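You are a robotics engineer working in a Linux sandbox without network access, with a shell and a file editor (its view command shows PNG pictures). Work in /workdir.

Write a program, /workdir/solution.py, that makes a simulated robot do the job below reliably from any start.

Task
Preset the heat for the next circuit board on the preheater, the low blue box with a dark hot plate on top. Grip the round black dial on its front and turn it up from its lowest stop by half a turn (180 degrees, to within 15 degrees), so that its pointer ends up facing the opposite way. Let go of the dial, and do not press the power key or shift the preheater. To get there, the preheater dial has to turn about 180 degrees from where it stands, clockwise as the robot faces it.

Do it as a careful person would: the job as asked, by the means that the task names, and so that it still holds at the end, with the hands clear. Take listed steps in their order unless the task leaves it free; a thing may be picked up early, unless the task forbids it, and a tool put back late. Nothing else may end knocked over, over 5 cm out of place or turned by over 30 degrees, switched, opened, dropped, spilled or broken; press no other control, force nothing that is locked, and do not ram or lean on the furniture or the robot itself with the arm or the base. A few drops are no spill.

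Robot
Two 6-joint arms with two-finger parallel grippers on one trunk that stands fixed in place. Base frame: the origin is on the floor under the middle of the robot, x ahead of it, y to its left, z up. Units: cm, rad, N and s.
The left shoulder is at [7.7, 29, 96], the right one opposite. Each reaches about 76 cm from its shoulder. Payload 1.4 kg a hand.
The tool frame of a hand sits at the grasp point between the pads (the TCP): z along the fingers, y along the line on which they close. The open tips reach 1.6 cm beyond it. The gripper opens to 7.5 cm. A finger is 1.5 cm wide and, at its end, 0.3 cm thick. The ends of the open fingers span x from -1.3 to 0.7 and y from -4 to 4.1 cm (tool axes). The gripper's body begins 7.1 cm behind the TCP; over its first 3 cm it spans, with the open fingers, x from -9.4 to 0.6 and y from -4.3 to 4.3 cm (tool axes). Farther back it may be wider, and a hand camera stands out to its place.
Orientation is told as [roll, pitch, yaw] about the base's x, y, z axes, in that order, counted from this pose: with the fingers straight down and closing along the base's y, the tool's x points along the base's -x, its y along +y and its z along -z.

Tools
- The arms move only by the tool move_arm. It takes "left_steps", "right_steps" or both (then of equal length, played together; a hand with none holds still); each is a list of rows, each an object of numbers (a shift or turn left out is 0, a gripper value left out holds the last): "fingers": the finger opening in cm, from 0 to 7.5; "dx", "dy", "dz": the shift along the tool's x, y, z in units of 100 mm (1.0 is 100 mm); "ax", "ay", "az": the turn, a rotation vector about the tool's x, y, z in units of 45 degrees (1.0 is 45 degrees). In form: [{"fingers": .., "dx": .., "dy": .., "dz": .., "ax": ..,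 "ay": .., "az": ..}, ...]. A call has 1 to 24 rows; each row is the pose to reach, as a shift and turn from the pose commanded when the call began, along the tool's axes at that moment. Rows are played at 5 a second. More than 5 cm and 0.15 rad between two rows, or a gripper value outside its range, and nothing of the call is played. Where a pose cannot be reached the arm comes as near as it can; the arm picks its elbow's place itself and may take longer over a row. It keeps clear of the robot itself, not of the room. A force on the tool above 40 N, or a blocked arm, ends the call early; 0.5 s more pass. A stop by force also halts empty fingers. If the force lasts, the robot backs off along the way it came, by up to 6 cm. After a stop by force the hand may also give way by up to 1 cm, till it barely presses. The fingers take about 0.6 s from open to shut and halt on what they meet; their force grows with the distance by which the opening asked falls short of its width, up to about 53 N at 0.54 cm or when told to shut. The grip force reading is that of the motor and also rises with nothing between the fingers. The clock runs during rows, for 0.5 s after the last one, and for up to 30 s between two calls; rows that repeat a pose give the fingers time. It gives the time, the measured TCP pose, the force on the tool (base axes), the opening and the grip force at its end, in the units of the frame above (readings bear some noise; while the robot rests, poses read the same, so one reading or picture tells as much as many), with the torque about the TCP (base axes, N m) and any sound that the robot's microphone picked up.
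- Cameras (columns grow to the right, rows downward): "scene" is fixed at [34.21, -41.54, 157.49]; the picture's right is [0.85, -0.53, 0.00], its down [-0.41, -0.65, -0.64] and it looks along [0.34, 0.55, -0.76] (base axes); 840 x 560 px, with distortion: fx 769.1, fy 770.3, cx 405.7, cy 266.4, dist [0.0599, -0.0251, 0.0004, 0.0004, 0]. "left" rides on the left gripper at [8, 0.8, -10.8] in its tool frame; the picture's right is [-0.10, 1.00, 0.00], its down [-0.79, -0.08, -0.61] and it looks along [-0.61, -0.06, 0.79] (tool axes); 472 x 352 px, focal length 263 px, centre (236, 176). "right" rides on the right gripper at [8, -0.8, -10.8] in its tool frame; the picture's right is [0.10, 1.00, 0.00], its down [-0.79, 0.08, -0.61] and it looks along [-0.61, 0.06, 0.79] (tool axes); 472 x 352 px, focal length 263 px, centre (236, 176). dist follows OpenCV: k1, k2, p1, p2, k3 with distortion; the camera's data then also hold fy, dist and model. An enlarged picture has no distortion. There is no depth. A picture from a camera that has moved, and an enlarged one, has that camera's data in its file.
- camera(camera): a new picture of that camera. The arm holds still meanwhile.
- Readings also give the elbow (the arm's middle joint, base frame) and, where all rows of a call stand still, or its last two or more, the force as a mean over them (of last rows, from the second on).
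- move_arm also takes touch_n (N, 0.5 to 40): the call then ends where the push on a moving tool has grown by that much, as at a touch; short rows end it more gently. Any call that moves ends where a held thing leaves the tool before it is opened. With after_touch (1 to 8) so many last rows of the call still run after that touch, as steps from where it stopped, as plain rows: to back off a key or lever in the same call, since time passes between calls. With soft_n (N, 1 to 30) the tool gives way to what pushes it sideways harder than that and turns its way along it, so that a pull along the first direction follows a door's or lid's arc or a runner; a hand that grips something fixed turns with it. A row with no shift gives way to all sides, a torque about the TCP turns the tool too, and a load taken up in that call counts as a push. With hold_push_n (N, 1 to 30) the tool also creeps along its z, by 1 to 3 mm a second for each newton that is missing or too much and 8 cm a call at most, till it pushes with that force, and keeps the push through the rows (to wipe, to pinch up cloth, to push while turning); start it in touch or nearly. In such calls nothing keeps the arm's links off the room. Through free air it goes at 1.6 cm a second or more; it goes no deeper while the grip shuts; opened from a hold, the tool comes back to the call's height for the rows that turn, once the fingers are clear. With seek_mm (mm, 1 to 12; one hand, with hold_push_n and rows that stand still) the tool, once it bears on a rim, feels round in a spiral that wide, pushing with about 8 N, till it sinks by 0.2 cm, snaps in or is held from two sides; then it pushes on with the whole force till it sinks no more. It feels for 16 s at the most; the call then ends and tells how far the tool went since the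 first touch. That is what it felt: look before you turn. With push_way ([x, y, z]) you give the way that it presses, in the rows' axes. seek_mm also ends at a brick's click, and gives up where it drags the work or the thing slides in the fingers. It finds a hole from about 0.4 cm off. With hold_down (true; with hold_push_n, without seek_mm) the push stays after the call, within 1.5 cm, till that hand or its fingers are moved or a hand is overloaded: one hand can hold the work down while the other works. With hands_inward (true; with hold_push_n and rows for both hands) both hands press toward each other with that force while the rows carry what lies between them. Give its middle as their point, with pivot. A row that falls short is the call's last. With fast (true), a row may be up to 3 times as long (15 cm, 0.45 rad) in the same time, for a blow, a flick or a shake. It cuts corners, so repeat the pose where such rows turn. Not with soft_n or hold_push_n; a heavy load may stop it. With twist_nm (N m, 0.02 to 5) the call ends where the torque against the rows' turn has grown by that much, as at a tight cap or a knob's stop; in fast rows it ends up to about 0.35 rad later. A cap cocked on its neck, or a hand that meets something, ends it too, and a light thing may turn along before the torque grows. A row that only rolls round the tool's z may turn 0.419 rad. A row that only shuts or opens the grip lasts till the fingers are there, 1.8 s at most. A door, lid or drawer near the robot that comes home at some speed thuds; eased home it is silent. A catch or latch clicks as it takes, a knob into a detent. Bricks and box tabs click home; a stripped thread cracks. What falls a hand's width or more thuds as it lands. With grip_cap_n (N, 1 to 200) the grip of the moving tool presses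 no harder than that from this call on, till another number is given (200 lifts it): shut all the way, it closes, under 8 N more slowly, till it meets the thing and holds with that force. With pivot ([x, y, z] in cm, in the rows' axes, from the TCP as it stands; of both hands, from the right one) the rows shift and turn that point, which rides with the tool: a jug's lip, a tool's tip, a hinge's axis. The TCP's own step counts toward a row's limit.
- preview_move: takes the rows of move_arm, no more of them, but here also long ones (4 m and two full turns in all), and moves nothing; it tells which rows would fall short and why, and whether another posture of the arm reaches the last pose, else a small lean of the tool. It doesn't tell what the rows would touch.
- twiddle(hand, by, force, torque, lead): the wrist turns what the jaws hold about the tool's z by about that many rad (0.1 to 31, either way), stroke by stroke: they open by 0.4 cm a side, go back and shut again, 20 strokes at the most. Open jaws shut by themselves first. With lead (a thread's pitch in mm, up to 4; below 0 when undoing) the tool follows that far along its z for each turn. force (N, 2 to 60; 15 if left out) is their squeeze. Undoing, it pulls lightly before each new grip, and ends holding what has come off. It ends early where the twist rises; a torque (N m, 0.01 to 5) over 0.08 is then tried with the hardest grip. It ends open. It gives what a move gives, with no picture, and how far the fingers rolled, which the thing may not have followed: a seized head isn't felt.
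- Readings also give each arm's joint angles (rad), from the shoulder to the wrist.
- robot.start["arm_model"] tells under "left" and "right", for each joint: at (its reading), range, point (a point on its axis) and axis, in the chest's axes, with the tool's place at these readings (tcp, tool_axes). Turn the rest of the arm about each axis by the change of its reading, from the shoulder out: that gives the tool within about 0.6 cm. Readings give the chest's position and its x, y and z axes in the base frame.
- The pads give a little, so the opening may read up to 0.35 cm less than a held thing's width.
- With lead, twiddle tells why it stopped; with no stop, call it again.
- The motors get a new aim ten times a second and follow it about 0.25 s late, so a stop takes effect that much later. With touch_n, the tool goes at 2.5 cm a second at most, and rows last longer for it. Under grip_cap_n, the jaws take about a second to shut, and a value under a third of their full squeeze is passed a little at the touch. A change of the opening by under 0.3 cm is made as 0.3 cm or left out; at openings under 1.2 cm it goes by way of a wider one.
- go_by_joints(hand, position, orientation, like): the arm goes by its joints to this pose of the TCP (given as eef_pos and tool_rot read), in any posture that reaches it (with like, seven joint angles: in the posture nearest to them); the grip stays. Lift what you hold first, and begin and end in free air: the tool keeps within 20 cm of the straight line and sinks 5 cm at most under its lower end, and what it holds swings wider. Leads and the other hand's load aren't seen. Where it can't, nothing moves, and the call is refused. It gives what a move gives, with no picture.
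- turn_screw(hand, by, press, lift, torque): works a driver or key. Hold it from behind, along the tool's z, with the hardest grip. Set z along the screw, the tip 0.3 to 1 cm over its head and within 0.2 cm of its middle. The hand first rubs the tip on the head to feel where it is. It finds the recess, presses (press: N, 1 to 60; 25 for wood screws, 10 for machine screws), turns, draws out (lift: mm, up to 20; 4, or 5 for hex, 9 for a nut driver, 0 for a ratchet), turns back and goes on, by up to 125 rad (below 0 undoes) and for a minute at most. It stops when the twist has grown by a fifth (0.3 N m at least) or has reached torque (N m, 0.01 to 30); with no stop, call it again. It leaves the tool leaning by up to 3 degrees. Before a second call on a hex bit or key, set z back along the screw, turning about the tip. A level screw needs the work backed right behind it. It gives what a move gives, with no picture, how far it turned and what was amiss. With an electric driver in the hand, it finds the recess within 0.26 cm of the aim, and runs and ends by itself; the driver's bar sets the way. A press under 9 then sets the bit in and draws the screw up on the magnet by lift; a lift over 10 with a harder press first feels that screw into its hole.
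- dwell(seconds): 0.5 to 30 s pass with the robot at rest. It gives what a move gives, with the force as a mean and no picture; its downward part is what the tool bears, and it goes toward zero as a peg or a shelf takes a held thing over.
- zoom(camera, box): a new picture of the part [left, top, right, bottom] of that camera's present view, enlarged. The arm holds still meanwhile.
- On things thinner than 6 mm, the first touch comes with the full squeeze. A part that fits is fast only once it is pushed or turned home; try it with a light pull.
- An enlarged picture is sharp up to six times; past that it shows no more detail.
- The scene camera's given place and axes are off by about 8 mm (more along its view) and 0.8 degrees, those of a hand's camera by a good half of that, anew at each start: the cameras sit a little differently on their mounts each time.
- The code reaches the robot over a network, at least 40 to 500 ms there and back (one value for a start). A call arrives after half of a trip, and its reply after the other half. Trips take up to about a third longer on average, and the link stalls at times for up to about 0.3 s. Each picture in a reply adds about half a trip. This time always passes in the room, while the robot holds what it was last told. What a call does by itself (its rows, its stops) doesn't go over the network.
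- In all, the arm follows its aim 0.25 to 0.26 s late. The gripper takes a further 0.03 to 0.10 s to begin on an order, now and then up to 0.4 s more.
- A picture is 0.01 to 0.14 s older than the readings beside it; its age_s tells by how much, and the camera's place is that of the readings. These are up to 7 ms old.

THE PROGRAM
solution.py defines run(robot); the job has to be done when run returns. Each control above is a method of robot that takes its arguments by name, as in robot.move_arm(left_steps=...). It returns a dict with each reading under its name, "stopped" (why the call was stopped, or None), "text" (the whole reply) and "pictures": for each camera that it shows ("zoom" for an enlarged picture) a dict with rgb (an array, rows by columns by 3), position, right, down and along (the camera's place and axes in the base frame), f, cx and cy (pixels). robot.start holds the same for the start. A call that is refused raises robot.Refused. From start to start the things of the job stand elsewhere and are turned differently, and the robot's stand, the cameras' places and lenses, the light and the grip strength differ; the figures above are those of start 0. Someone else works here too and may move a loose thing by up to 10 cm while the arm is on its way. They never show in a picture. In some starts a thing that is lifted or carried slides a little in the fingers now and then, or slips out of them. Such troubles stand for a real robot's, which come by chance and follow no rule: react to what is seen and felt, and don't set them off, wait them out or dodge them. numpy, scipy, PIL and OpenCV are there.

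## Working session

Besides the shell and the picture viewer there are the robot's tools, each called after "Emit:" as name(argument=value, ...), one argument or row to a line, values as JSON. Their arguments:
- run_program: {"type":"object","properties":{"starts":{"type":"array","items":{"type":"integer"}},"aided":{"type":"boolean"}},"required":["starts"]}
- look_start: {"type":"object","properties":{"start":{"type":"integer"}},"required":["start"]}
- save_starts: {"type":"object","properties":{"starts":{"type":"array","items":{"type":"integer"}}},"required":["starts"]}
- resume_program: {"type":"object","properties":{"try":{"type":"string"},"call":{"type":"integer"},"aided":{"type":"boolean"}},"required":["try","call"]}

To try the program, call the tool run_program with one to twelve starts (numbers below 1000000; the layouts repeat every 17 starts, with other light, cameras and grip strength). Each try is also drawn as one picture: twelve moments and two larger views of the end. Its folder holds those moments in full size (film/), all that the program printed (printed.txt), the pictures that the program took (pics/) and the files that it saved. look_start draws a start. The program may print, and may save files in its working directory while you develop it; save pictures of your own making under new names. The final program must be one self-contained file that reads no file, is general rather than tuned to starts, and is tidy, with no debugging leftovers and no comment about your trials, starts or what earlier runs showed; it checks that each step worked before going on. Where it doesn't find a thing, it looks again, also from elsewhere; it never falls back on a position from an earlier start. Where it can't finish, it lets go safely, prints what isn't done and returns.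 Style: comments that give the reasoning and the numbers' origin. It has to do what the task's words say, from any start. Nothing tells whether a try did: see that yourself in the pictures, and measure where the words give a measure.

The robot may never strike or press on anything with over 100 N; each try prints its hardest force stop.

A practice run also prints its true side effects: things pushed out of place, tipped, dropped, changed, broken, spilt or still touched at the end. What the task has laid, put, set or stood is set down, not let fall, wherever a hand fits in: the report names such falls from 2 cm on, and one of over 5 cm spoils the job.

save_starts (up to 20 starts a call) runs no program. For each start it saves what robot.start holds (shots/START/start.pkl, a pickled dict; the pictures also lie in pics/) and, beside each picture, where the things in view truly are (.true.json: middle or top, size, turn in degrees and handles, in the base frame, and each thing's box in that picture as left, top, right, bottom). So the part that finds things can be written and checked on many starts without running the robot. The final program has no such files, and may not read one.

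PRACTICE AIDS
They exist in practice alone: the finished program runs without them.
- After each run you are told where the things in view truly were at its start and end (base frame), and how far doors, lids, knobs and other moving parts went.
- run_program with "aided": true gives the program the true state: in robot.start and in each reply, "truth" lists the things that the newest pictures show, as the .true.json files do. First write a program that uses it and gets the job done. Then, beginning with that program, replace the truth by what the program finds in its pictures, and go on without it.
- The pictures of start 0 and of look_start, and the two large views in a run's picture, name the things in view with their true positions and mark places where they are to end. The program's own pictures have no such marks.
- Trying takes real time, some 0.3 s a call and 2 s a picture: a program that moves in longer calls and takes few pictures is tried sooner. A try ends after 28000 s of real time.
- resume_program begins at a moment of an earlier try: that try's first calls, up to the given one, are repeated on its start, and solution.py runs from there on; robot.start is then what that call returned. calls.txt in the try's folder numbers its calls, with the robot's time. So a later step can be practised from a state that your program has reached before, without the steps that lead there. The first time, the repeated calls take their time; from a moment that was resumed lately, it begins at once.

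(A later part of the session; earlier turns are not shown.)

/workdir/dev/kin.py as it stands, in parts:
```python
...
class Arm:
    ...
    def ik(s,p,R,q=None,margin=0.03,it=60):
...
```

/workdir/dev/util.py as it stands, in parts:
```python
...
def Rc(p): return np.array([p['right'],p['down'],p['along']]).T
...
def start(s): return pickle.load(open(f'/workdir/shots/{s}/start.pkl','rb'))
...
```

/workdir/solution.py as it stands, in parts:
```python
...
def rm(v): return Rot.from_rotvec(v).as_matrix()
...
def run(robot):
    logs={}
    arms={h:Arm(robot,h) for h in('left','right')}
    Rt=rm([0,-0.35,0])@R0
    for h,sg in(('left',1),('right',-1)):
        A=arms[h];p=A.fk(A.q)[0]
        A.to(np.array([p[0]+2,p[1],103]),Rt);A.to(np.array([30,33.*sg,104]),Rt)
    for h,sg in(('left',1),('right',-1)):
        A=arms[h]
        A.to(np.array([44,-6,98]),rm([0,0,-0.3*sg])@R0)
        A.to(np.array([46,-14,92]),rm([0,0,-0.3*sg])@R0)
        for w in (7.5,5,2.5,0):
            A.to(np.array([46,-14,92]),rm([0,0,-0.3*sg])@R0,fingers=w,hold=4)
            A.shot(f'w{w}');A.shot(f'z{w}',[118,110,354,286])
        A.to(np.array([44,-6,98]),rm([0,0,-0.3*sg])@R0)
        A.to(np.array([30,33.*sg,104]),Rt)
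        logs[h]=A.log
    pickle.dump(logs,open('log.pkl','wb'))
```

View /tmp/a.png

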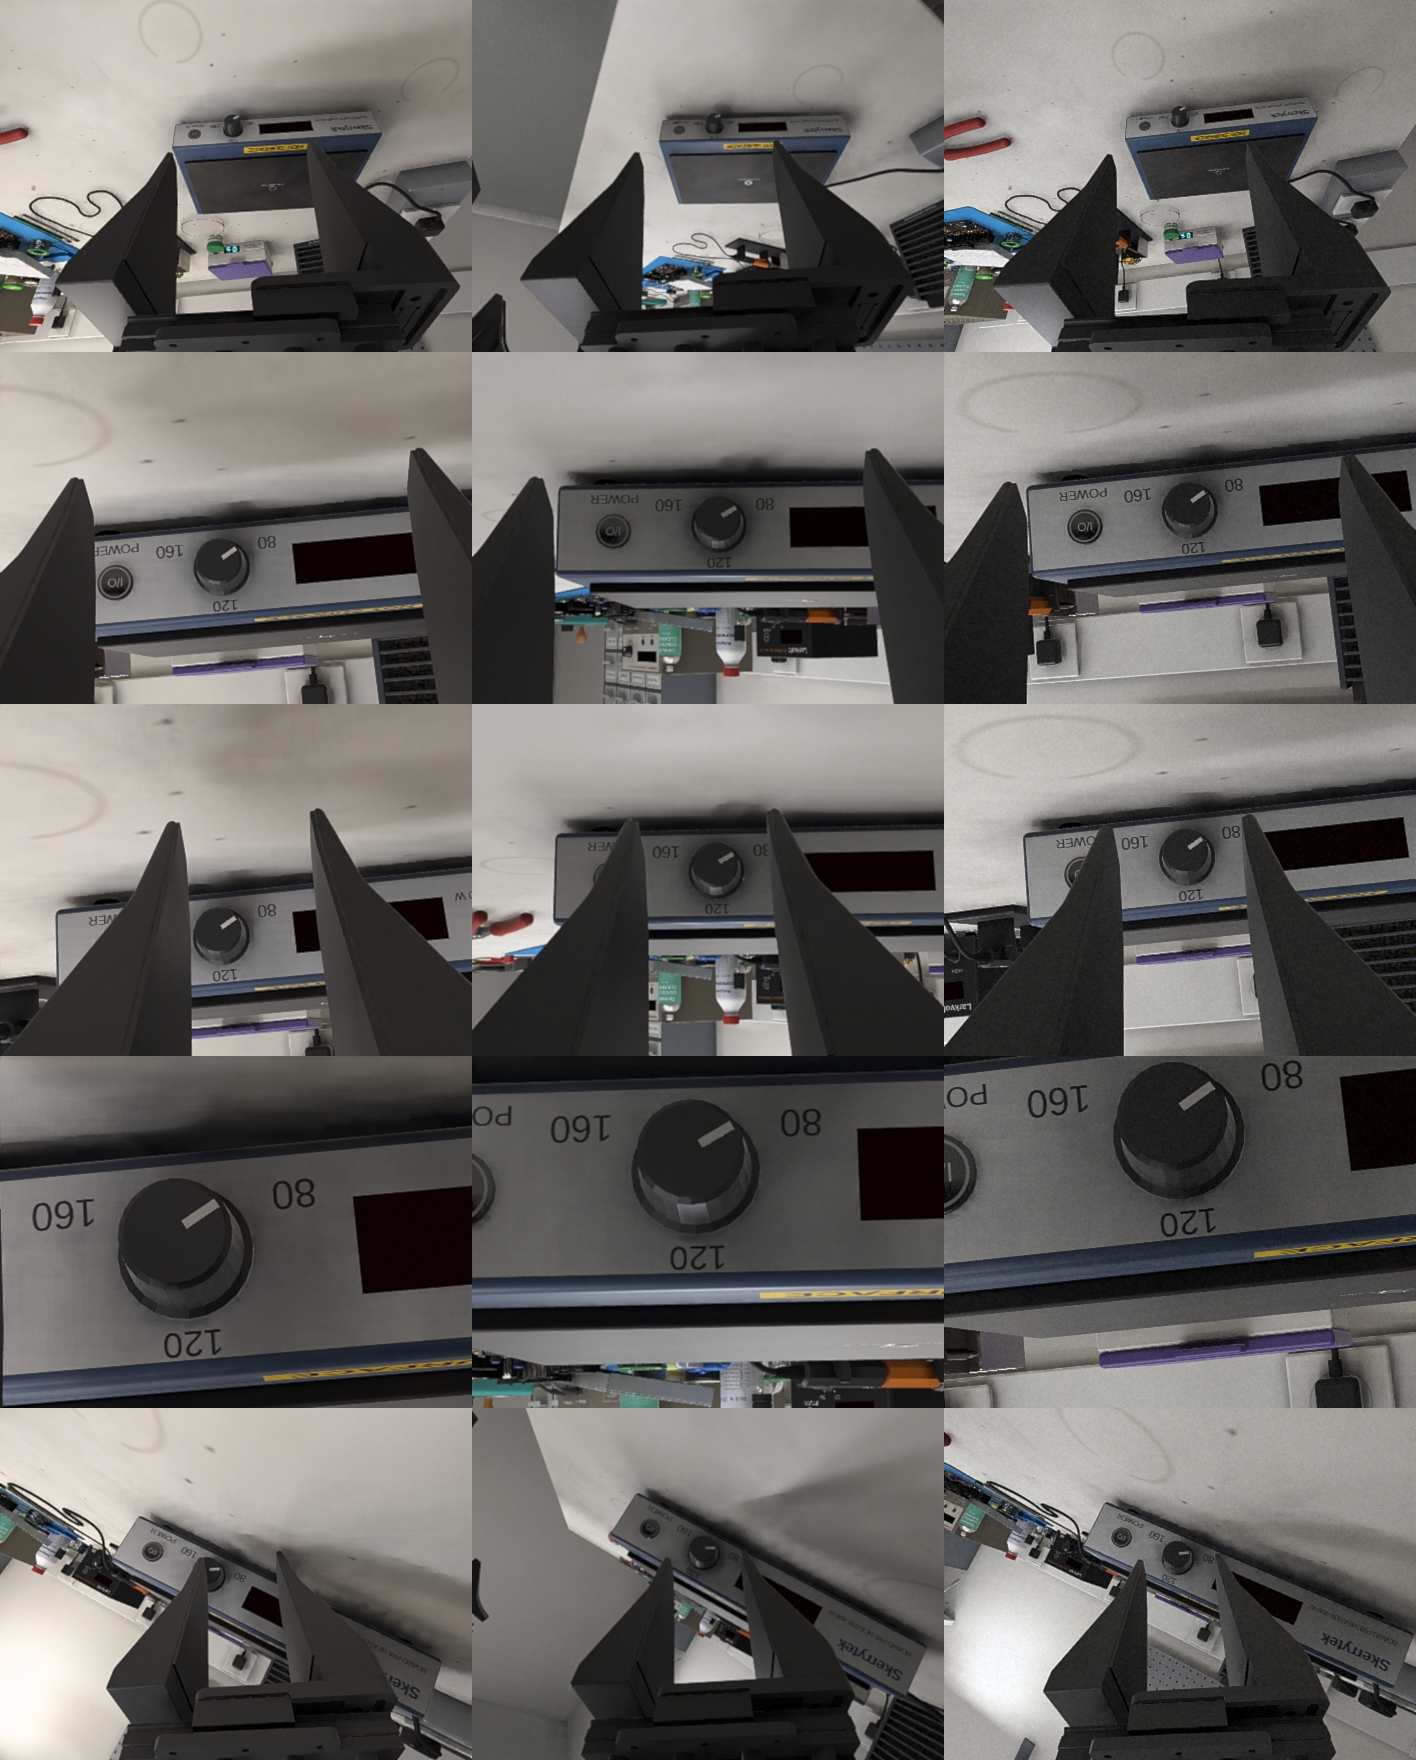

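```bash
cd /workdir; python3 - <<'EOF'
s=open('solution.py').read()
s=s.replace("np.array([44,-6,98]),rm([0,0,-0.3*sg])@R0","np.array([42,-6,100]),rm([0,0,-0.6*sg])@rm([0,-0.45,0])@R0").replace("np.array([46,-14,92]),rm([0,0,-0.3*sg])@R0","np.array([43,-10,90]),rm([0,0,-0.6*sg])@rm([0,-0.15,0])@R0")
open('solution.py','w').write(s)
EOF
cd dev; python3 -c "
from kin import *
np.set_printoptions(precision=2,suppress=True)
R0=np.diag([-1.,1,-1]);rm=rotv
for h,sg in(('left',1),('right',-1)):
  A=Arm(start(15),h)
  for P,R in ((np.array([42,-6,100]),rm([0,0,-0.6*sg])@rm([0,-0.45,0])@R0),(np.array([43,-10,90]),rm([0,0,-0.6*sg])@rm([0,-0.15,0])@R0)):
    print(A.ik(P,R))
"
```

```text
(array([0.8 , 0.81, 0.62, 1.27, 1.66, 0.18]), True)
(array([0.82, 1.06, 0.58, 1.25, 1.6 , 0.22]), False)
(array([ 0.59,  0.38,  1.31,  1.  ,  1.57, -0.01]), True)
(array([ 0.5 ,  0.64,  1.28,  1.07,  1.56, -0.1 ]), True)
```

```bash
cd /workdir; sed -i 's/np.array(\[43,-10,90\])/np.array([42,-9+3*sg,90])/' solution.py; cd dev; python3 -c "
from kin import *
np.set_printoptions(precision=2,suppress=True)
R0=np.diag([-1.,1,-1]);rm=rotv
A=Arm(start(15),'left');print(A.ik(np.array([42,-6,90]),rm([0,0,-0.6])@rm([0,-0.15,0])@R0))"
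```

```text
(array([0.78, 1.3 , 0.06, 1.51, 1.6 , 0.18]), False)
```

Emit:
run_program(
  starts=[15,3],
  aided=true,
)

```text
start 15: the program crashed; ended at 12 s after 5 calls; force stops 0; side effects: none; picture: runs/008_start15/film.png
truly, at the start (base frame, cm): preheater dial middle [60.2, -0.7, 87.4], turned to 0.0 degrees (shut 0.0, open 240.0); board preheater middle [65.9, 7.5, 87.5], turned -62.0 degrees; pliers middle [43.2, -35.1, 85.8], turned -90.0 degrees; iron cord middle [67.6, -35.4, 85.6]; flux brush middle [69.8, -45.2, 85.4], turned 2.0 degrees; lacquer brush middle [69.8, -47.2, 85.4], turned 2.0 degrees; preheater power key middle [63.1, -4.2, 87.6], slid to -0.0 (shut 0.0, open 0.2); preheater cord middle [73.4, 19.7, 87.5]; soldering iron middle [80.1, -26.5, 89.1], turned -90.0 degrees; preheater plug middle [79.0, 24.7, 90.1], turned -90.0 degrees; glass dish middle [77.0, -15.5, 85.7], turned -90.0 degrees; iron stand middle [81.7, -26.5, 87.6], turned -90.0 degrees
truly, at the end (base frame, cm): preheater dial middle [60.2, -0.7, 87.4], turned to 0.0 degrees (shut 0.0, open 240.0); board preheater middle [65.9, 7.5, 87.5], turned -62.0 degrees; pliers middle [43.2, -35.1, 85.8], turned -90.0 degrees; preheater power key middle [63.1, -4.2, 87.6], slid to -0.0 (shut 0.0, open 0.2); glass dish middle [77.0, -15.5, 85.7], turned -90.0 degrees; iron cord middle [67.6, -35.4, 85.6]; preheater cord middle [73.4, 19.7, 87.5]; soldering iron middle [80.1, -26.5, 89.1], turned -90.0 degrees
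truly, parts that move: preheater dial turns from 0 (shut) to 240 (open) degrees: 0 at the start, 0 to 0 on the way, 0 at the end; preheater power key slides from 0 (shut) to 2 (open) mm: -0 at the start, -0 to -0 on the way, -0 at the end
 t 2.0 err [-0.14 -0.06  0.16] [ 0.1 -0.2  0.2] dq [ 4. -9.  6. -1.  4.  5.] raw [  0.  -6. -16.  10.   2.   2.] F [0.8, 1.1, -2.6] T [0.0, -0.04, -0.03] w 7.49 0.1  
 t 3.8 err [-0.13 -0.15  0.06] [-0.2 -0.3 -0.1] dq [  4. -10.   5.  -1.  -3.   3.] raw [ -8.  -5.   1.  10.  -3. -10.] F [3.6, -1.4, 2.5] T [0.04, -0.09, 0.08] w 7.49 0.1  
 t 5.8 err [-0.12  0.06  0.04] [ 0.3 -0.1 -0.4] dq [-1. -8.  8. -4. -3.  7.] raw [ -3.  -7. -18.  13.  -3.  -0.] F [0.1, 0.1, -2.0] T [-0.05, -0.08, -0.04] w 7.49 0.1  
 t 7.6 err [-0.25 -0.05  0.26] [-0.2 -0.3  0.2] dq [ -1. -10.  -2.   9.   2.  -6.] raw [-3. -5.  5.  2. -8. -1.] F [2.2, -0.1, 1.9] T [-0.04, -0.01, -0.02] w 7.49 0.0  
 t 11.8 err [0.11 0.05 0.02] [0.2 0.1 0.2] dq [ -2.  15. -31.  18.   4.   1.] raw [  3.  -0.  17.  -9. -10. -10.] F [-6.0, 6.2, -3.5] T [-0.06, -0.03, 0.06] w 7.49 0.1  
Traceback (most recent call last):
  File "solution.py", line 84, in run
    A.to(np.array([42,-9+3*sg,90]),rm([0,0,-0.6*sg])@rm([0,-0.15,0])@R0)
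    ~~~~^^^^^^^^^^^^^^^^^^^^^^^^^^^^^^^^^^^^^^^^^^^^^^^^^^^^^^^^^^^^^^^^
  File "solution.py", line 69, in to
    s.path([(p0+(p-p0)*t,R0_@rm(w*t)) for t in np.arange(1,n+1)/n],fingers,**kw)
    ~~~~~~^^^^^^^^^^^^^^^^^^^^^^^^^^^^^^^^^^^^^^^^^^^^^^^^^^^^^^^^^^^^^^^^^^^^^^
  File "solution.py", line 61, in path
    for p,R in poses: q=s.ik(p,R,q);Q.append(q)
                        ~~~~^^^^^^^
  File "solution.py", line 45, in ik
    raise ValueError('ik')
ValueError: ik

start 3: the program crashed; ended at 13 s after 5 calls; force stops 0; side effects: none; picture: runs/008_start3/film.png
truly, at the start (base frame, cm): preheater dial middle [64.8, 3.2, 87.4], turned to 0.0 degrees (shut 0.0, open 240.0); board preheater middle [65.8, 13.1, 87.5], turned -33.0 degrees; pliers middle [43.2, -30.1, 85.8], turned -90.0 degrees; iron cord middle [67.6, -30.4, 85.6]; preheater cord middle [67.8, 31.9, 88.5]
truly, at the end (base frame, cm): preheater dial middle [64.8, 3.2, 87.4], turned to 0.0 degrees (shut 0.0, open 240.0); board preheater middle [65.8, 13.1, 87.5], turned -33.0 degrees; pliers middle [43.2, -30.1, 85.8], turned -90.0 degrees; preheater power key middle [69.0, 1.5, 87.6], slid to -0.0 (shut 0.0, open 0.2); iron cord middle [67.6, -30.4, 85.6]; glass dish middle [77.0, -10.5, 85.7], turned -90.0 degrees; soldering iron middle [80.1, -21.5, 89.1], turned -90.0 degrees; flux brush middle [69.8, -40.2, 85.4], turned 2.0 degrees; lacquer brush middle [69.8, -42.2, 85.4], turned 2.0 degrees
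truly, parts that move: preheater dial turns from 0 (shut) to 240 (open) degrees: 0 at the start, 0 to 0 on the way, 0 at the end; preheater power key slides from 0 (shut) to 2 (open) mm: -0 at the start, -0 to -0 on the way, -0 at the end
 t 1.9 err [-0.07  0.02  0.18] [ 0.4 -0.3  0. ] dq [ 0. -8.  3. -2.  1. -1.] raw [-4. -7.  7. -7. -7. -6.] F [2.2, 0.9, 2.6] T [0.02, 0.05, 0.07] w 7.49 0.1  
 t 4.0 err [-0.24 -0.06  0.07] [-0.1 -0.3 -0. ] dq [ -1. -13.   7.   0.  -4.  -1.] raw [ 5. -2.  3.  9. 10.  8.] F [2.3, 0.5, 1.6] T [-0.05, -0.03, -0.05] w 7.49 0.0  
 t 6.0 err [-0.04 -0.06  0.1 ] [ 0.4 -0.2 -0.4] dq [-5. -8.  2. -1. -5.  3.] raw [ 9. -7.  8. -8. 11.  4.] F [3.0, 0.2, 1.5] T [-0.02, 0.03, 0.08] w 7.49 0.1  
 t 8.5 err [ 0.1  -0.1  -0.09] [-0.1  0.5  0.2] dq [-1.  9. -5.  2. -0. -6.] raw [ 1.  6. -5.  7. -2. -1.] F [-3.0, 0.8, -3.0] T [-0.02, -0.05, -0.03] w 7.49 0.2  
 t 13.0 err [0.04 0.05 0.01] [-0.1  0.1  0.1] dq [-2. -2.  1. -0. -1.  1.] raw [  6.  17. -11.   9.  -3.  -8.] F [-4.9, 5.4, -3.4] T [-0.04, -0.02, 0.01] w 7.49 0.0  
Traceback (most recent call last):
  File "solution.py", line 84, in run
    A.to(np.array([42,-9+3*sg,90]),rm([0,0,-0.6*sg])@rm([0,-0.15,0])@R0)
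    ~~~~^^^^^^^^^^^^^^^^^^^^^^^^^^^^^^^^^^^^^^^^^^^^^^^^^^^^^^^^^^^^^^^^
  File "solution.py", line 69, in to
    s.path([(p0+(p-p0)*t,R0_@rm(w*t)) for t in np.arange(1,n+1)/n],fingers,**kw)
    ~~~~~~^^^^^^^^^^^^^^^^^^^^^^^^^^^^^^^^^^^^^^^^^^^^^^^^^^^^^^^^^^^^^^^^^^^^^^
  File "solution.py", line 61, in path
    for p,R in poses: q=s.ik(p,R,q);Q.append(q)
                        ~~~~^^^^^^^
  File "solution.py", line 45, in ik
    raise ValueError('ik')
ValueError: ik
```

```bash
cd /workdir; sed -i 's/np.array(\[42,-9+3\*sg,90\])/np.array([43,-2+10*sg,90])/; s/np.array(\[42,-6,100\])/np.array([42,-2+10*sg,100])/' solution.py; cd dev; python3 -c "
from kin import *
np.set_printoptions(precision=2,suppress=True)
R0=np.diag([-1.,1,-1]);rm=rotv
for h,sg in(('left',1),('right',-1)):
  A=Arm(start(3),h)
  for P,R in ((np.array([42,-2+10*sg,100]),rm([0,0,-0.6*sg])@rm([0,-0.45,0])@R0),(np.array([43,-2+10*sg,90]),rm([0,0,-0.6*sg])@rm([0,-0.15,0])@R0)):
    print(A.ik(P,R))
"
```

```text
(array([ 0.54,  0.33,  1.38,  0.98,  1.55, -0.05]), True)
(array([ 0.54,  0.68,  1.21,  1.1 ,  1.56, -0.06]), True)
(array([ 0.45,  0.26,  1.47,  0.97,  1.51, -0.13]), True)
(array([ 0.46,  0.6 ,  1.35,  1.05,  1.55, -0.14]), True)
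```

Emit:
run_program(
  starts=[3,20],
  aided=true,
)

```text
start 3: the program ran to its end; ended at 53 s after 36 calls; force stops 0; side effects: none; picture: runs/009_start3/film.png
truly, at the start (base frame, cm): preheater dial middle [64.8, 3.2, 87.4], turned to 0.0 degrees (shut 0.0, open 240.0); board preheater middle [65.8, 13.1, 87.5], turned -33.0 degrees; pliers middle [43.2, -30.1, 85.8], turned -90.0 degrees; iron cord middle [67.6, -30.4, 85.6]; preheater cord middle [67.8, 31.9, 88.5]
truly, at the end (base frame, cm): preheater dial middle [64.8, 3.2, 87.4], turned to 0.0 degrees (shut 0.0, open 240.0); board preheater middle [65.8, 13.1, 87.5], turned -33.0 degrees; pliers middle [43.2, -30.1, 85.8], turned -90.0 degrees; preheater cord middle [67.8, 31.9, 88.5]; iron cord middle [67.6, -30.4, 85.6]; flux brush middle [69.8, -40.2, 85.4], turned 2.0 degrees; lacquer brush middle [69.8, -42.2, 85.4], turned 2.0 degrees
truly, parts that move: preheater dial turns from 0 (shut) to 240 (open) degrees: 0 at the start, 0 to 0 on the way, 0 at the end; preheater power key slides from 0 (shut) to 2 (open) mm: -0 at the start, -0 to -0 on the way, -0 at the end
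04 -0.04] [ 0.4  0.4 -0.1] dq [ 2.  3. -1.  7.  2. -1.] raw [-6. 12. -9.  2.  4. -6.] F [-6.4, 2.0, -1.4] T [-0.01, -0.01, 0.07] w 7.49 0.1  
 t 15.7 err [ 0.12 -0.09  0.01] [-0.3 -0.2 -0. ] dq [-1.  1. -1. -4. -3. -1.] raw [ -4. -16.  -7.  -5.  -3.  -5.] F [-0.8, 0.9, -1.6] T [0.0, -0.01, 0.06] w 7.49 0.0  
 t 18.6 err [0.01 0.12 0.29] [-0.  -0.   0.1] dq [-1. -2. -6.  8. -2. -1.] raw [ -3. -14.  -1.   1.   8.  -4.] F [-0.2, -0.7, -1.3] T [-0.04, 0.02, 0.02] w 4.99 0.1  
 t 21.5 err [-0.04  0.14 -0.41] [0.4 0.3 0. ] dq [-1.  6.  6. -4.  4. -1.] raw [-2.  9.  4. -5.  3. -3.] F [-3.9, 2.8, -0.3] T [-0.06, 0.03, -0.03] w 2.5 0.0  
 t 24.4 err [-0.24  0.11  0.06] [ 0.1  0.4 -0.1] dq [-1. -6.  5.  5. -3. -1.] raw [ -1.  -9. -15.   4.  -2.  -2.] F [0.9, -0.4, -1.5] T [0.05, 0.04, -0.01] w 0.0 45.0  
 t 27.3 err [0.07 0.04 0.23] [-0.4 -0.2  0.2] dq [-3. -5. -1. -1. -4.  3.] raw [  6. -10.   7.  -8.  -1.   4.] F [2.7, 0.2, 0.9] T [0.01, 0.01, 0.01] w 0.0 44.8  
 t 30.8 err [-0.26 -0.21  0.09] [-0.1 -0.2 -0.3] dq [  6. -13.   6.   1.  -2.   3.] raw [ -8.  -2.   1.   8.  -3. -10.] F [1.1, -1.7, 1.1] T [0.01, -0.06, 0.01] w 0.0 45.8  
 t 33.9 err [ 0.02  0.02 -0.11] [-0.1  0.   0.3] dq [ 0.  2.  3. -3. -0. -4.] raw [  4.  13. -12.  -7.  -6.  -3.] F [-3.7, -3.2, -2.0] T [-0.04, 0.03, -0.01] w 7.49 0.0  
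 t 35.8 err [-0.11 -0.02  0.2 ] [-0.2  0.   0.4] dq [ 2. -5. -1.  7.  2. -5.] raw [  2.  20. -10.   1.   4.  -2.] F [-5.2, -4.5, -1.4] T [0.06, 0.01, 0.02] w 7.49 0.0  
 t 37.6 err [ 0.09  0.01 -0.03] [ 0.2  0.  -0.4] dq [-2.  2. -1. -4. -2.  7.] raw [-2. 14. -9. -6. -4.  0.] F [-4.5, -2.4, -0.2] T [-0.03, 0.03, 0.07] w 7.49 0.1  
 t 40.5 err [ 0.06 -0.01  0.16] [-0.2 -0.1  0.4] dq [ 2.  0. -6.  3.  2. -7.] raw [  2. -14.  -4.   5.   4.   0.] F [3.3, 2.0, -1.0] T [0.04, -0.01, -0.02] w 4.99 0.1  
 t 43.4 err [ 0.   -0.01 -0.04] [ 0.3  0.1 -0.2] dq [-3. -1.  2. -2. -5.  4.] raw [ -1. -13.   7.  -8.  -1.   3.] F [4.1, 2.0, -0.1] T [-0.02, 0.02, 0.02] w 2.5 0.2  
 t 46.4 err [-0.03  0.02  0.25] [-0.2  0.   0.2] dq [  2.  -1. -10.  10.   2.  -1.] raw [  2. -12.  -1.  -2.   4.  -6.] F [1.0, 0.0, -2.0] T [0.03, -0.02, -0.03] w 0.0 45.4  
 t 49.3 err [-0.13 -0.03 -0.04] [ 0.3 -0.3 -0.4] dq [  0. -12.  18. -13.  -0.   7.] raw [-4. -1. -9.  3. -6. -0.] F [2.8, 1.2, 1.1] T [-0.06, 0.01, 0.01] w 0.0 45.3  
 t 52.4 err [-0.25  0.02  0.14] [-0.3 -0.1  0.3] dq [  2. -11.   2.   6.   4.  -2.] raw [ -6.  -3.   7.   2. -10.  -5.] F [2.5, 0.3, 1.9] T [-0.04, -0.07, -0.04] w 0.0 45.5

start 20: the program ran to its end; ended at 43 s after 36 calls; force stops 0; side effects: none; picture: runs/009_start20/film.png
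truly, at the start (base frame, cm): preheater dial middle [64.8, 3.2, 87.4], turned to 0.0 degrees (shut 0.0, open 240.0); board preheater middle [65.8, 13.1, 87.5], turned -33.0 degrees; pliers middle [43.2, -30.1, 85.8], turned -90.0 degrees; iron cord middle [67.6, -30.4, 85.6]; preheater power key middle [69.0, 1.5, 87.6], slid to -0.0 (shut 0.0, open 0.2); preheater cord middle [67.8, 31.9, 88.5]
truly, at the end (base frame, cm): preheater dial middle [64.8, 3.2, 87.4], turned to 0.0 degrees (shut 0.0, open 240.0); board preheater middle [65.8, 13.1, 87.5], turned -33.0 degrees; pliers middle [43.2, -30.1, 85.8], turned -90.0 degrees; preheater cord middle [67.8, 31.9, 88.5]; iron cord middle [67.6, -30.4, 85.6]; flux brush middle [69.8, -40.2, 85.4], turned 2.0 degrees; lacquer brush middle [69.8, -42.2, 85.4], turned 2.0 degrees
truly, parts that move: preheater dial turns from 0 (shut) to 240 (open) degrees: 0 at the start, 0 to 0 on the way, 0 at the end; preheater power key slides from 0 (shut) to 2 (open) mm: -0 at the start, -0 to -0 on the way, -0 at the end
 0.01, 0.05] w 7.51 0.0  
 t 12.8 err [ 0.06  0.13 -0.05] [0.4 0.2 0.2] dq [-1.  7. -9.  7.  4.  1.] raw [-3.  8. -1.  1.  2. -7.] F [-9.3, 4.9, -2.3] T [0.0, 0.0, 0.06] w 7.51 0.1  
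 t 14.4 err [ 0.09  0.03 -0.05] [ 0.1 -0.1 -0.2] dq [ 0.  2.  0. -4.  4. -3.] raw [ -3. -17.  10.  -6. -10.  -5.] F [4.8, -2.2, 0.2] T [-0.01, 0.01, 0.04] w 7.51 0.0  
 t 16.4 err [-0.26  0.19  0.04] [0.2 0.5 0.2] dq [-1. -1.  3.  8. -2.  2.] raw [ -2. -14.   7.  -0.  -7.   6.] F [1.3, -0.5, -0.4] T [0.02, -0.04, -0.06] w 5.0 0.0  
 t 18.4 err [ 0.34 -0.1   0.3 ] [-0.4 -0.9 -0.2] dq [-1. -1. -9. -6.  0. -6.] raw [ -1. -12.  -1.  -4.   3.  -0.] F [-0.3, -0.4, -2.0] T [0.02, 0.05, 0.02] w 2.52 0.1  
 t 20.5 err [-0.11  0.13  0.19] [0.3 0.2 0.4] dq [-1. -1. -4. 10.  2.  6.] raw [ -0. -11.  14.  -2.   0.   2.] F [1.9, -1.0, -0.1] T [-0.04, -0.04, -0.03] w 0.0 45.5  
 t 22.7 err [0.   0.01 0.12] [-0.4 -0.2  0.3] dq [-1. -7.  7. -8. -4.  5.] raw [ 5. -8.  5. -2. -5.  3.] F [4.9, -1.9, 2.1] T [0.03, 0.01, 0.0] w 0.0 45.1  
 t 25.9 err [-0.32 -0.02  0.05] [-0.1  0.2 -0.3] dq [-3. -8.  4.  7. -5. -8.] raw [-1. -7.  8.  1. -4.  2.] F [1.5, -2.3, 1.3] T [0.01, -0.03, 0.06] w 0.0 44.9  
 t 28.8 err [ 0.15  0.03 -0.11] [-0.2 -0.1 -0.1] dq [ 2.  4. -1. -4.  7.  1.] raw [ 2. 11. -9. -5. -8. -8.] F [-3.8, -2.7, -2.2] T [-0.04, 0.04, -0.03] w 7.51 0.1  
 t 30.4 err [-0.16  0.03 -0.01] [0.1 0.1 0.4] dq [ 2. -4.  8. -3. -2. -4.] raw [  3.  19. -18.  12.   7.  -3.] F [-2.3, -1.9, -0.9] T [0.04, 0.0, -0.04] w 7.51 0.1  
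 t 32.0 err [ 0.03 -0.08  0.01] [-0.1  0.4 -0. ] dq [ -2.   8. -12.  13.  -2.  -1.] raw [-1.  9. -3. -2.  7.  8.] F [-4.4, -2.1, -0.3] T [0.06, -0.05, 0.02] w 7.51 0.0  
 t 34.1 err [ 0.03  0.1  -0.01] [-0.  -0.  -0.2] dq [ 2.  3. -5.  3.  0.  3.] raw [  3. -16.  10. -10.   6.   4.] F [4.5, 2.3, 0.7] T [0.02, -0.01, 0.01] w 5.0 0.0  
 t 36.1 err [ 0.11 -0.1   0.05] [ 0.1 -0.3  0.1] dq [-2. -2.  2. -4.  0. -6.] raw [ -1. -11.   6.  -4.   6.  -1.] F [2.6, 2.0, 0.1] T [-0.01, -0.01, -0.04] w 2.52 0.0  
 t 38.1 err [0.02 0.05 0.11] [-0.2  0.1 -0.1] dq [  2.   5. -12.  11.   2.   3.] raw [ 3. 12.  0. -1.  3.  4.] F [-5.0, -2.5, -0.1] T [0.0, -0.02, 0.01] w 0.0 45.1  
 t 40.1 err [0.04 0.   0.17] [ 0.3 -0.4 -0.2] dq [-2. -5.  1. -3. -0.  3.] raw [-2. -9.  7. -5. -6.  4.] F [2.2, 1.6, 1.4] T [-0.05, 0.0, 0.0] w 0.0 45.2  
 t 43.0 err [-0.2   0.08  0.12] [ 0.  -0.2  0.1] dq [  2. -11.   4.   1.  -1.  -1.] raw [-5. -3.  4.  8. -5. -6.] F [1.3, 1.1, 1.6] T [-0.01, -0.01, -0.04] w 0.0 45.6
```

```bash
cd /workdir/dev; rm /tmp/a.png; python3 -c "
from util import *
import glob
ims=[]
for f in sorted(glob.glob('../runs/009*/log.pkl')):
  LL=pickle.load(open(f,'rb'))
  for h,L in LL.items():
    D={t:p for t,p,r,tr in L}
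    ims.append(np.vstack([cv2.resize(D[k]['rgb'],(400,300)) for k in ('w7.5','z7.5','z2.5','z0')]))
cv2.imwrite('/tmp/a.png',np.hstack(ims)[...,::-1])"
```

```text
(no output)
```

View /tmp/a.png

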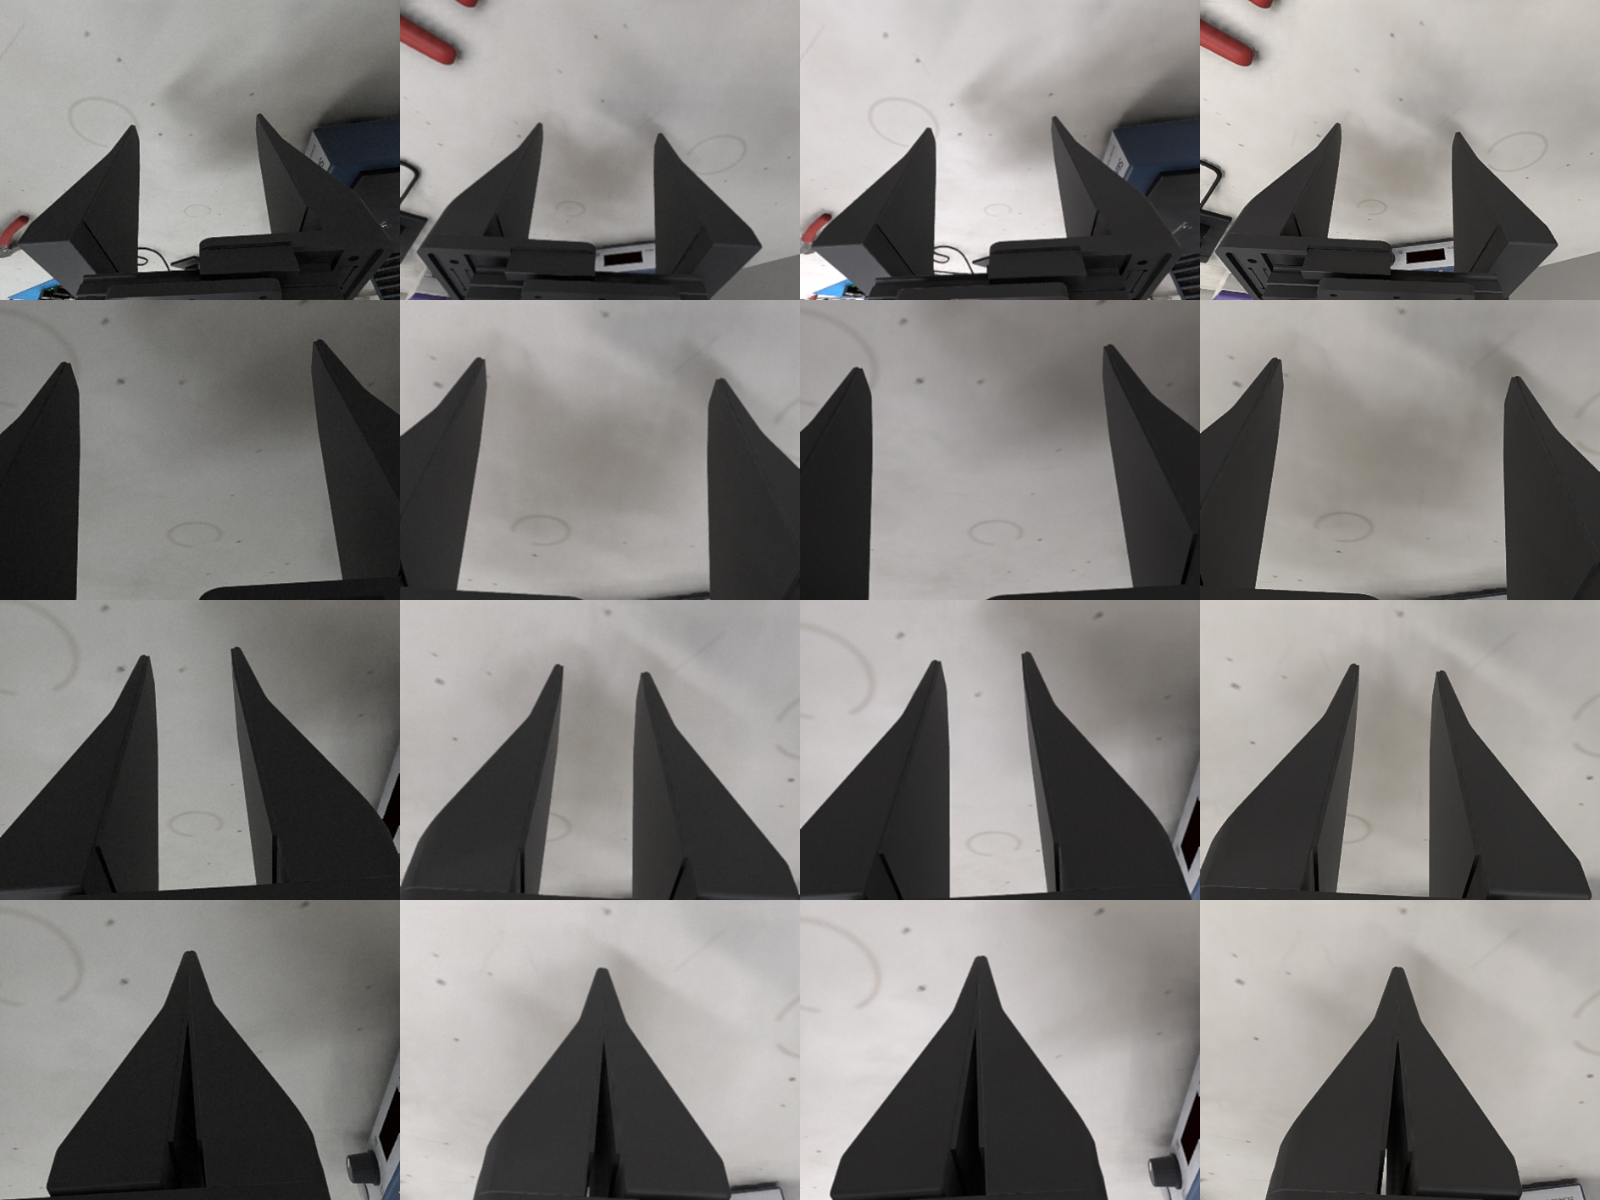

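```bash
cd /workdir/dev; cat > an3.py <<'EOF'
from util import *
import glob
from scipy.ndimage import map_coordinates
np.set_printoptions(precision=2,suppress=True,linewidth=220)
R0=np.diag([-1.,1,-1])
def pose(r,h): return np.array(r[h+'_eef_pos']),Rot.from_euler('xyz',r[h+'_tool_rot']).as_matrix()@R0
for f in sorted(glob.glob('../runs/009*/log.pkl')):
  for h,L in pickle.load(open(f,'rb')).items():
    D={t:(p,r) for t,p,r,tr in L}
    out={}
    psi=np.radians(np.arange(28,62,0.05));T=np.arange(-0.5,0.5,0.0005)
    S=[];W=[]
    for w in (7.5,5,2.5):
        p,r=D[f'z{w}'];tp,tR=pose(r,h)
        c=tR.T@(p['position']-tp);Rt=tR.T@Rc(p)
        if w==7.5: print(h,c,Rot.from_matrix(Rt).as_rotvec(),p['f']);print(Rt.T.round(4).tolist())
        d=np.stack(np.broadcast_arrays(-np.sin(psi)[:,None],T[None],np.cos(psi)[:,None]),-1)@Rt
        u=p['cx']+p['f']*d[...,0]/d[...,2];v=p['cy']+p['f']*d[...,1]/d[...,2]
        g=map_coordinates(p['rgb'].mean(2),[v,u],order=1,cval=np.nan);S.append(g);W.append(r[h+'_gripper_width'])
    for sg in (-1,1):
        res=[];tip=[]
        for g,w in zip(S,W):
            thr=0.5*(np.nanpercentile(g,85)+np.nanpercentile(g,5))
            m=g<thr;mid=np.argmin(abs(T+c[1]/13));rows=[]
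            for i in range(len(psi)):
                idx=np.arange(mid,len(T)) if sg>0 else np.arange(mid,-1,-1)
                mm=m[i,idx];k=np.flatnonzero(mm)
                if len(k)==0 or (abs(T[idx[k[0]]]*13+c[1])>w/2+1.0): rows.append((np.nan,np.nan));continue
                k0=k[0];k1=k0+np.argmin(mm[k0:])
                rows.append((T[idx[k0]],T[idx[k1]] if np.isfinite(g[i,idx[k1]]) and k1>k0 else np.nan))
            rows=np.array(rows);res.append(rows)
            ok=np.isfinite(rows[:,0]);i0=np.flatnonzero(np.convolve(ok,np.ones(30))[29:]>=30)[0];tip.append((np.degrees(psi[i0]),rows[i0+5].mean()))
        res=np.array(res);A=np.c_[np.array(W)/2*sg,np.ones(3)]
        tip=np.array(tip);k,b0=np.linalg.lstsq(A,tip[:,1],rcond=None)[0];rho=1/k;ps=np.radians(tip[:,0].mean())
        print(' side',sg,'tip',tip[:,0],np.array([c[0]-rho*np.sin(ps),(b0*rho+c[1])*sg,c[2]+rho*np.cos(ps)]))
        i0=np.argmin(abs(psi-ps))
        for j,name in enumerate(('in ','out')):
            pts=[]
            for dpsi in (0.5,1.5,3,4.5,6,8,10,13,16,20):
                i=i0+int(dpsi/0.05)
                if i+4>len(psi): break
                y=res[:,i-3:i+4,j].mean(1);ok=np.isfinite(y)
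                if ok.sum()<2: continue
                k,b0=np.linalg.lstsq(A[ok],y[ok],rcond=None)[0];rho=1/k
                pts.append('(%.2f %.2f %.2f)'%(c[0]-rho*np.sin(psi[i]),(b0*rho+c[1])*sg,c[2]+rho*np.cos(psi[i])))
            print('   ',name,' '.join(pts))
EOF
python3 an3.py
```

```text
left [  8.01   0.76 -10.84] [-0.5  -0.55  1.6 ] 526.7
[[-0.0977, 0.9952, -0.0018], [-0.7857, -0.0783, -0.6136], [-0.6108, -0.0586, 0.7897]]
 side -1 tip [29.75 29.7  29.7 ] [1.13 0.35 1.17]
    in  (0.95 0.22 1.25) (0.68 0.21 1.22) (0.23 0.22 1.24) (-0.17 0.24 1.15) (-0.41 0.23 0.84) (-0.72 0.22 0.42) (-1.07 0.22 0.07) (-1.57 0.24 -0.48) (-2.07 0.27 -1.03) (-2.73 0.32 -1.75)
    out (1.06 0.54 1.05) (1.06 0.62 0.59) (1.06 0.73 -0.06) (1.08 0.83 -0.67) (1.08 0.92 -1.23) (1.16 1.11 -2.01) (1.15 1.36 -2.61)
 side 1 tip [29.7  29.6  29.65] [ 1.25 -0.05  1.  ]
    in  (1.06 -0.20 1.08) (0.65 -0.18 1.30) (-0.79 -0.09 2.85) (-3.66 0.11 6.33) (-8.50 0.47 12.14) (-1.31 -0.14 1.21) (-0.94 -0.19 -0.06) (-1.40 -0.17 -0.65) (-1.90 -0.13 -1.17) (-2.54 -0.08 -1.90)
    out (1.21 0.13 0.82) (0.66 0.30 1.28) (-4.05 1.26 7.94) (-12.21 3.02 18.93) (-50.42 11.23 70.59) (-11.69 3.88 14.66) (1.34 0.98 -2.83) (1.36 1.32 -3.65)
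right [  7.89  -0.74 -10.7 ] [-0.53 -0.49  1.42] 526.7
[[0.0963, 0.9954, 0.0013], [-0.7868, 0.0769, -0.6124], [-0.6096, 0.058, 0.7906]]
 side -1 tip [31.9 31.9 31.9] [0.32 0.11 1.45]
    in  (0.15 -0.02 1.48) (-0.15 -0.02 1.48) (-0.63 -0.02 1.49) (-0.94 -0.03 1.27) (-1.20 -0.03 0.96) (-1.57 -0.02 0.60) (-1.88 -0.03 0.18) (-2.42 -0.00 -0.37) (-2.89 0.03 -0.96) (-3.58 0.08 -1.71)
    out (0.30 0.27 1.25) (0.30 0.35 0.80) (0.29 0.47 0.18) (0.30 0.57 -0.42) (0.28 0.67 -0.94) (0.33 0.87 -1.67) (0.34 1.13 -2.30) (0.34 1.48 -3.13) (0.34 1.80 -3.88)
 side 1 tip [31.9  31.9  31.95] [0.17 0.21 1.67]
    in  (-0.01 0.06 1.74) (-0.34 0.07 1.76) (-0.79 0.06 1.73) (-1.14 0.06 1.54) (-1.36 0.03 1.17) (-1.70 0.03 0.75) (-2.04 0.03 0.36) (-2.59 0.07 -0.19) (-3.12 0.11 -0.76) (-3.78 0.15 -1.56)
    out (0.19 0.35 1.42) (0.18 0.44 0.98) (0.17 0.56 0.35) (0.17 0.67 -0.24) (0.17 0.76 -0.80) (0.19 0.99 -1.50) (0.24 1.23 -2.18) (0.25 1.58 -3.04)
left [  7.98   0.77 -10.83] [-0.5  -0.55  1.6 ] 526.7
[[-0.0971, 0.9953, -0.0002], [-0.7861, -0.0769, -0.6133], [-0.6104, -0.0594, 0.7898]]
 side -1 tip [30.35 30.3  30.25] [1.05 0.65 0.97]
    in  (0.90 0.50 0.99) (0.60 0.51 1.02) (0.15 0.51 1.03) (-0.20 0.50 0.88) (-0.46 0.51 0.61) (-0.82 0.52 0.26) (-1.15 0.51 -0.11) (-1.64 0.53 -0.67) (-2.13 0.56 -1.22) (-2.79 0.61 -1.94)
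    out (0.97 0.84 0.87) (0.97 0.92 0.42) (0.97 1.04 -0.21) (0.95 1.15 -0.78) (0.96 1.24 -1.33) (1.08 1.39 -2.15) (1.05 1.66 -2.71)
 side 1 tip [30.1  30.15 30.15] [ 1.03 -0.35  1.09]
    in  (0.83 -0.50 1.18) (0.51 -0.50 1.24) (0.08 -0.50 1.21) (-0.39 -0.49 1.22) (-1.70 -0.44 2.36) (-0.94 -0.48 0.47) (-1.24 -0.48 0.04) (-1.69 -0.46 -0.56) (-2.18 -0.42 -1.12) (-2.84 -0.38 -1.85)
    out (1.02 -0.18 0.85) (1.03 -0.10 0.39) (1.04 0.01 -0.26) (0.58 0.18 -0.18) (1.00 0.22 -1.34) (1.02 0.42 -2.03) (0.97 0.68 -2.57) (0.99 1.02 -3.42) (2.25 1.00 -5.37)
right [  8.01  -0.68 -10.7 ] [-0.53 -0.48  1.41] 526.7
[[0.0978, 0.9952, 0.0006], [-0.7865, 0.0776, -0.6129], [-0.61, 0.0593, 0.7903]]
 side -1 tip [32.   32.   31.85] [0.29 0.17 1.61]
    in  (0.16 0.02 1.58) (-0.14 0.01 1.57) (-0.64 0.01 1.61) (-1.01 0.01 1.44) (-1.24 0.00 1.10) (-1.57 -0.01 0.68) (-1.95 -0.00 0.32) (-2.48 0.02 -0.25) (-2.98 0.05 -0.84) (-3.68 0.09 -1.60)
    out (0.22 0.35 1.48) (0.22 0.43 1.02) (0.21 0.55 0.39) (0.22 0.65 -0.21) (0.21 0.75 -0.76) (0.21 0.98 -1.45) (0.19 1.24 -2.07) (0.03 1.66 -2.76) (0.04 1.98 -3.57)
 side 1 tip [31.7  31.8  31.75] [0.39 0.14 1.54]
    in  (0.21 -0.00 1.60) (-0.11 0.01 1.62) (-0.58 0.01 1.61) (-0.88 -0.01 1.35) (-1.19 0.02 1.12) (-1.51 0.01 0.69) (-1.85 0.01 0.29) (-2.39 0.05 -0.27) (-2.90 0.09 -0.85) (-3.57 0.14 -1.62)
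    out (0.41 0.29 1.28) (0.40 0.38 0.84) (0.39 0.49 0.21) (0.39 0.60 -0.38) (0.40 0.69 -0.94) (0.44 0.90 -1.66) (0.45 1.16 -2.29) (0.45 1.52 -3.13) (0.50 1.81 -3.94)
```

```bash
cd /workdir/dev; cat > an4.py <<'EOF'
from util import *
from scipy.optimize import least_squares
L=pickle.load(open('../runs/006_start33/log.pkl','rb'));D={t:p for t,p,r,tr in L}
a=np.vstack([cv2.resize(D[k]['rgb'],None,fx=3,fy=3,interpolation=cv2.INTER_CUBIC)[y0*3:y1*3] for k,y0,y1 in (('mid',50,190),('midz',0,160),('near',100,220))])
a=np.clip(255*(a/255.)**0.7,0,255).astype('u1')
cv2.imwrite('/tmp/a.png',a[...,::-1])
EOF
python3 an4.py
```

```text
(no output)
```

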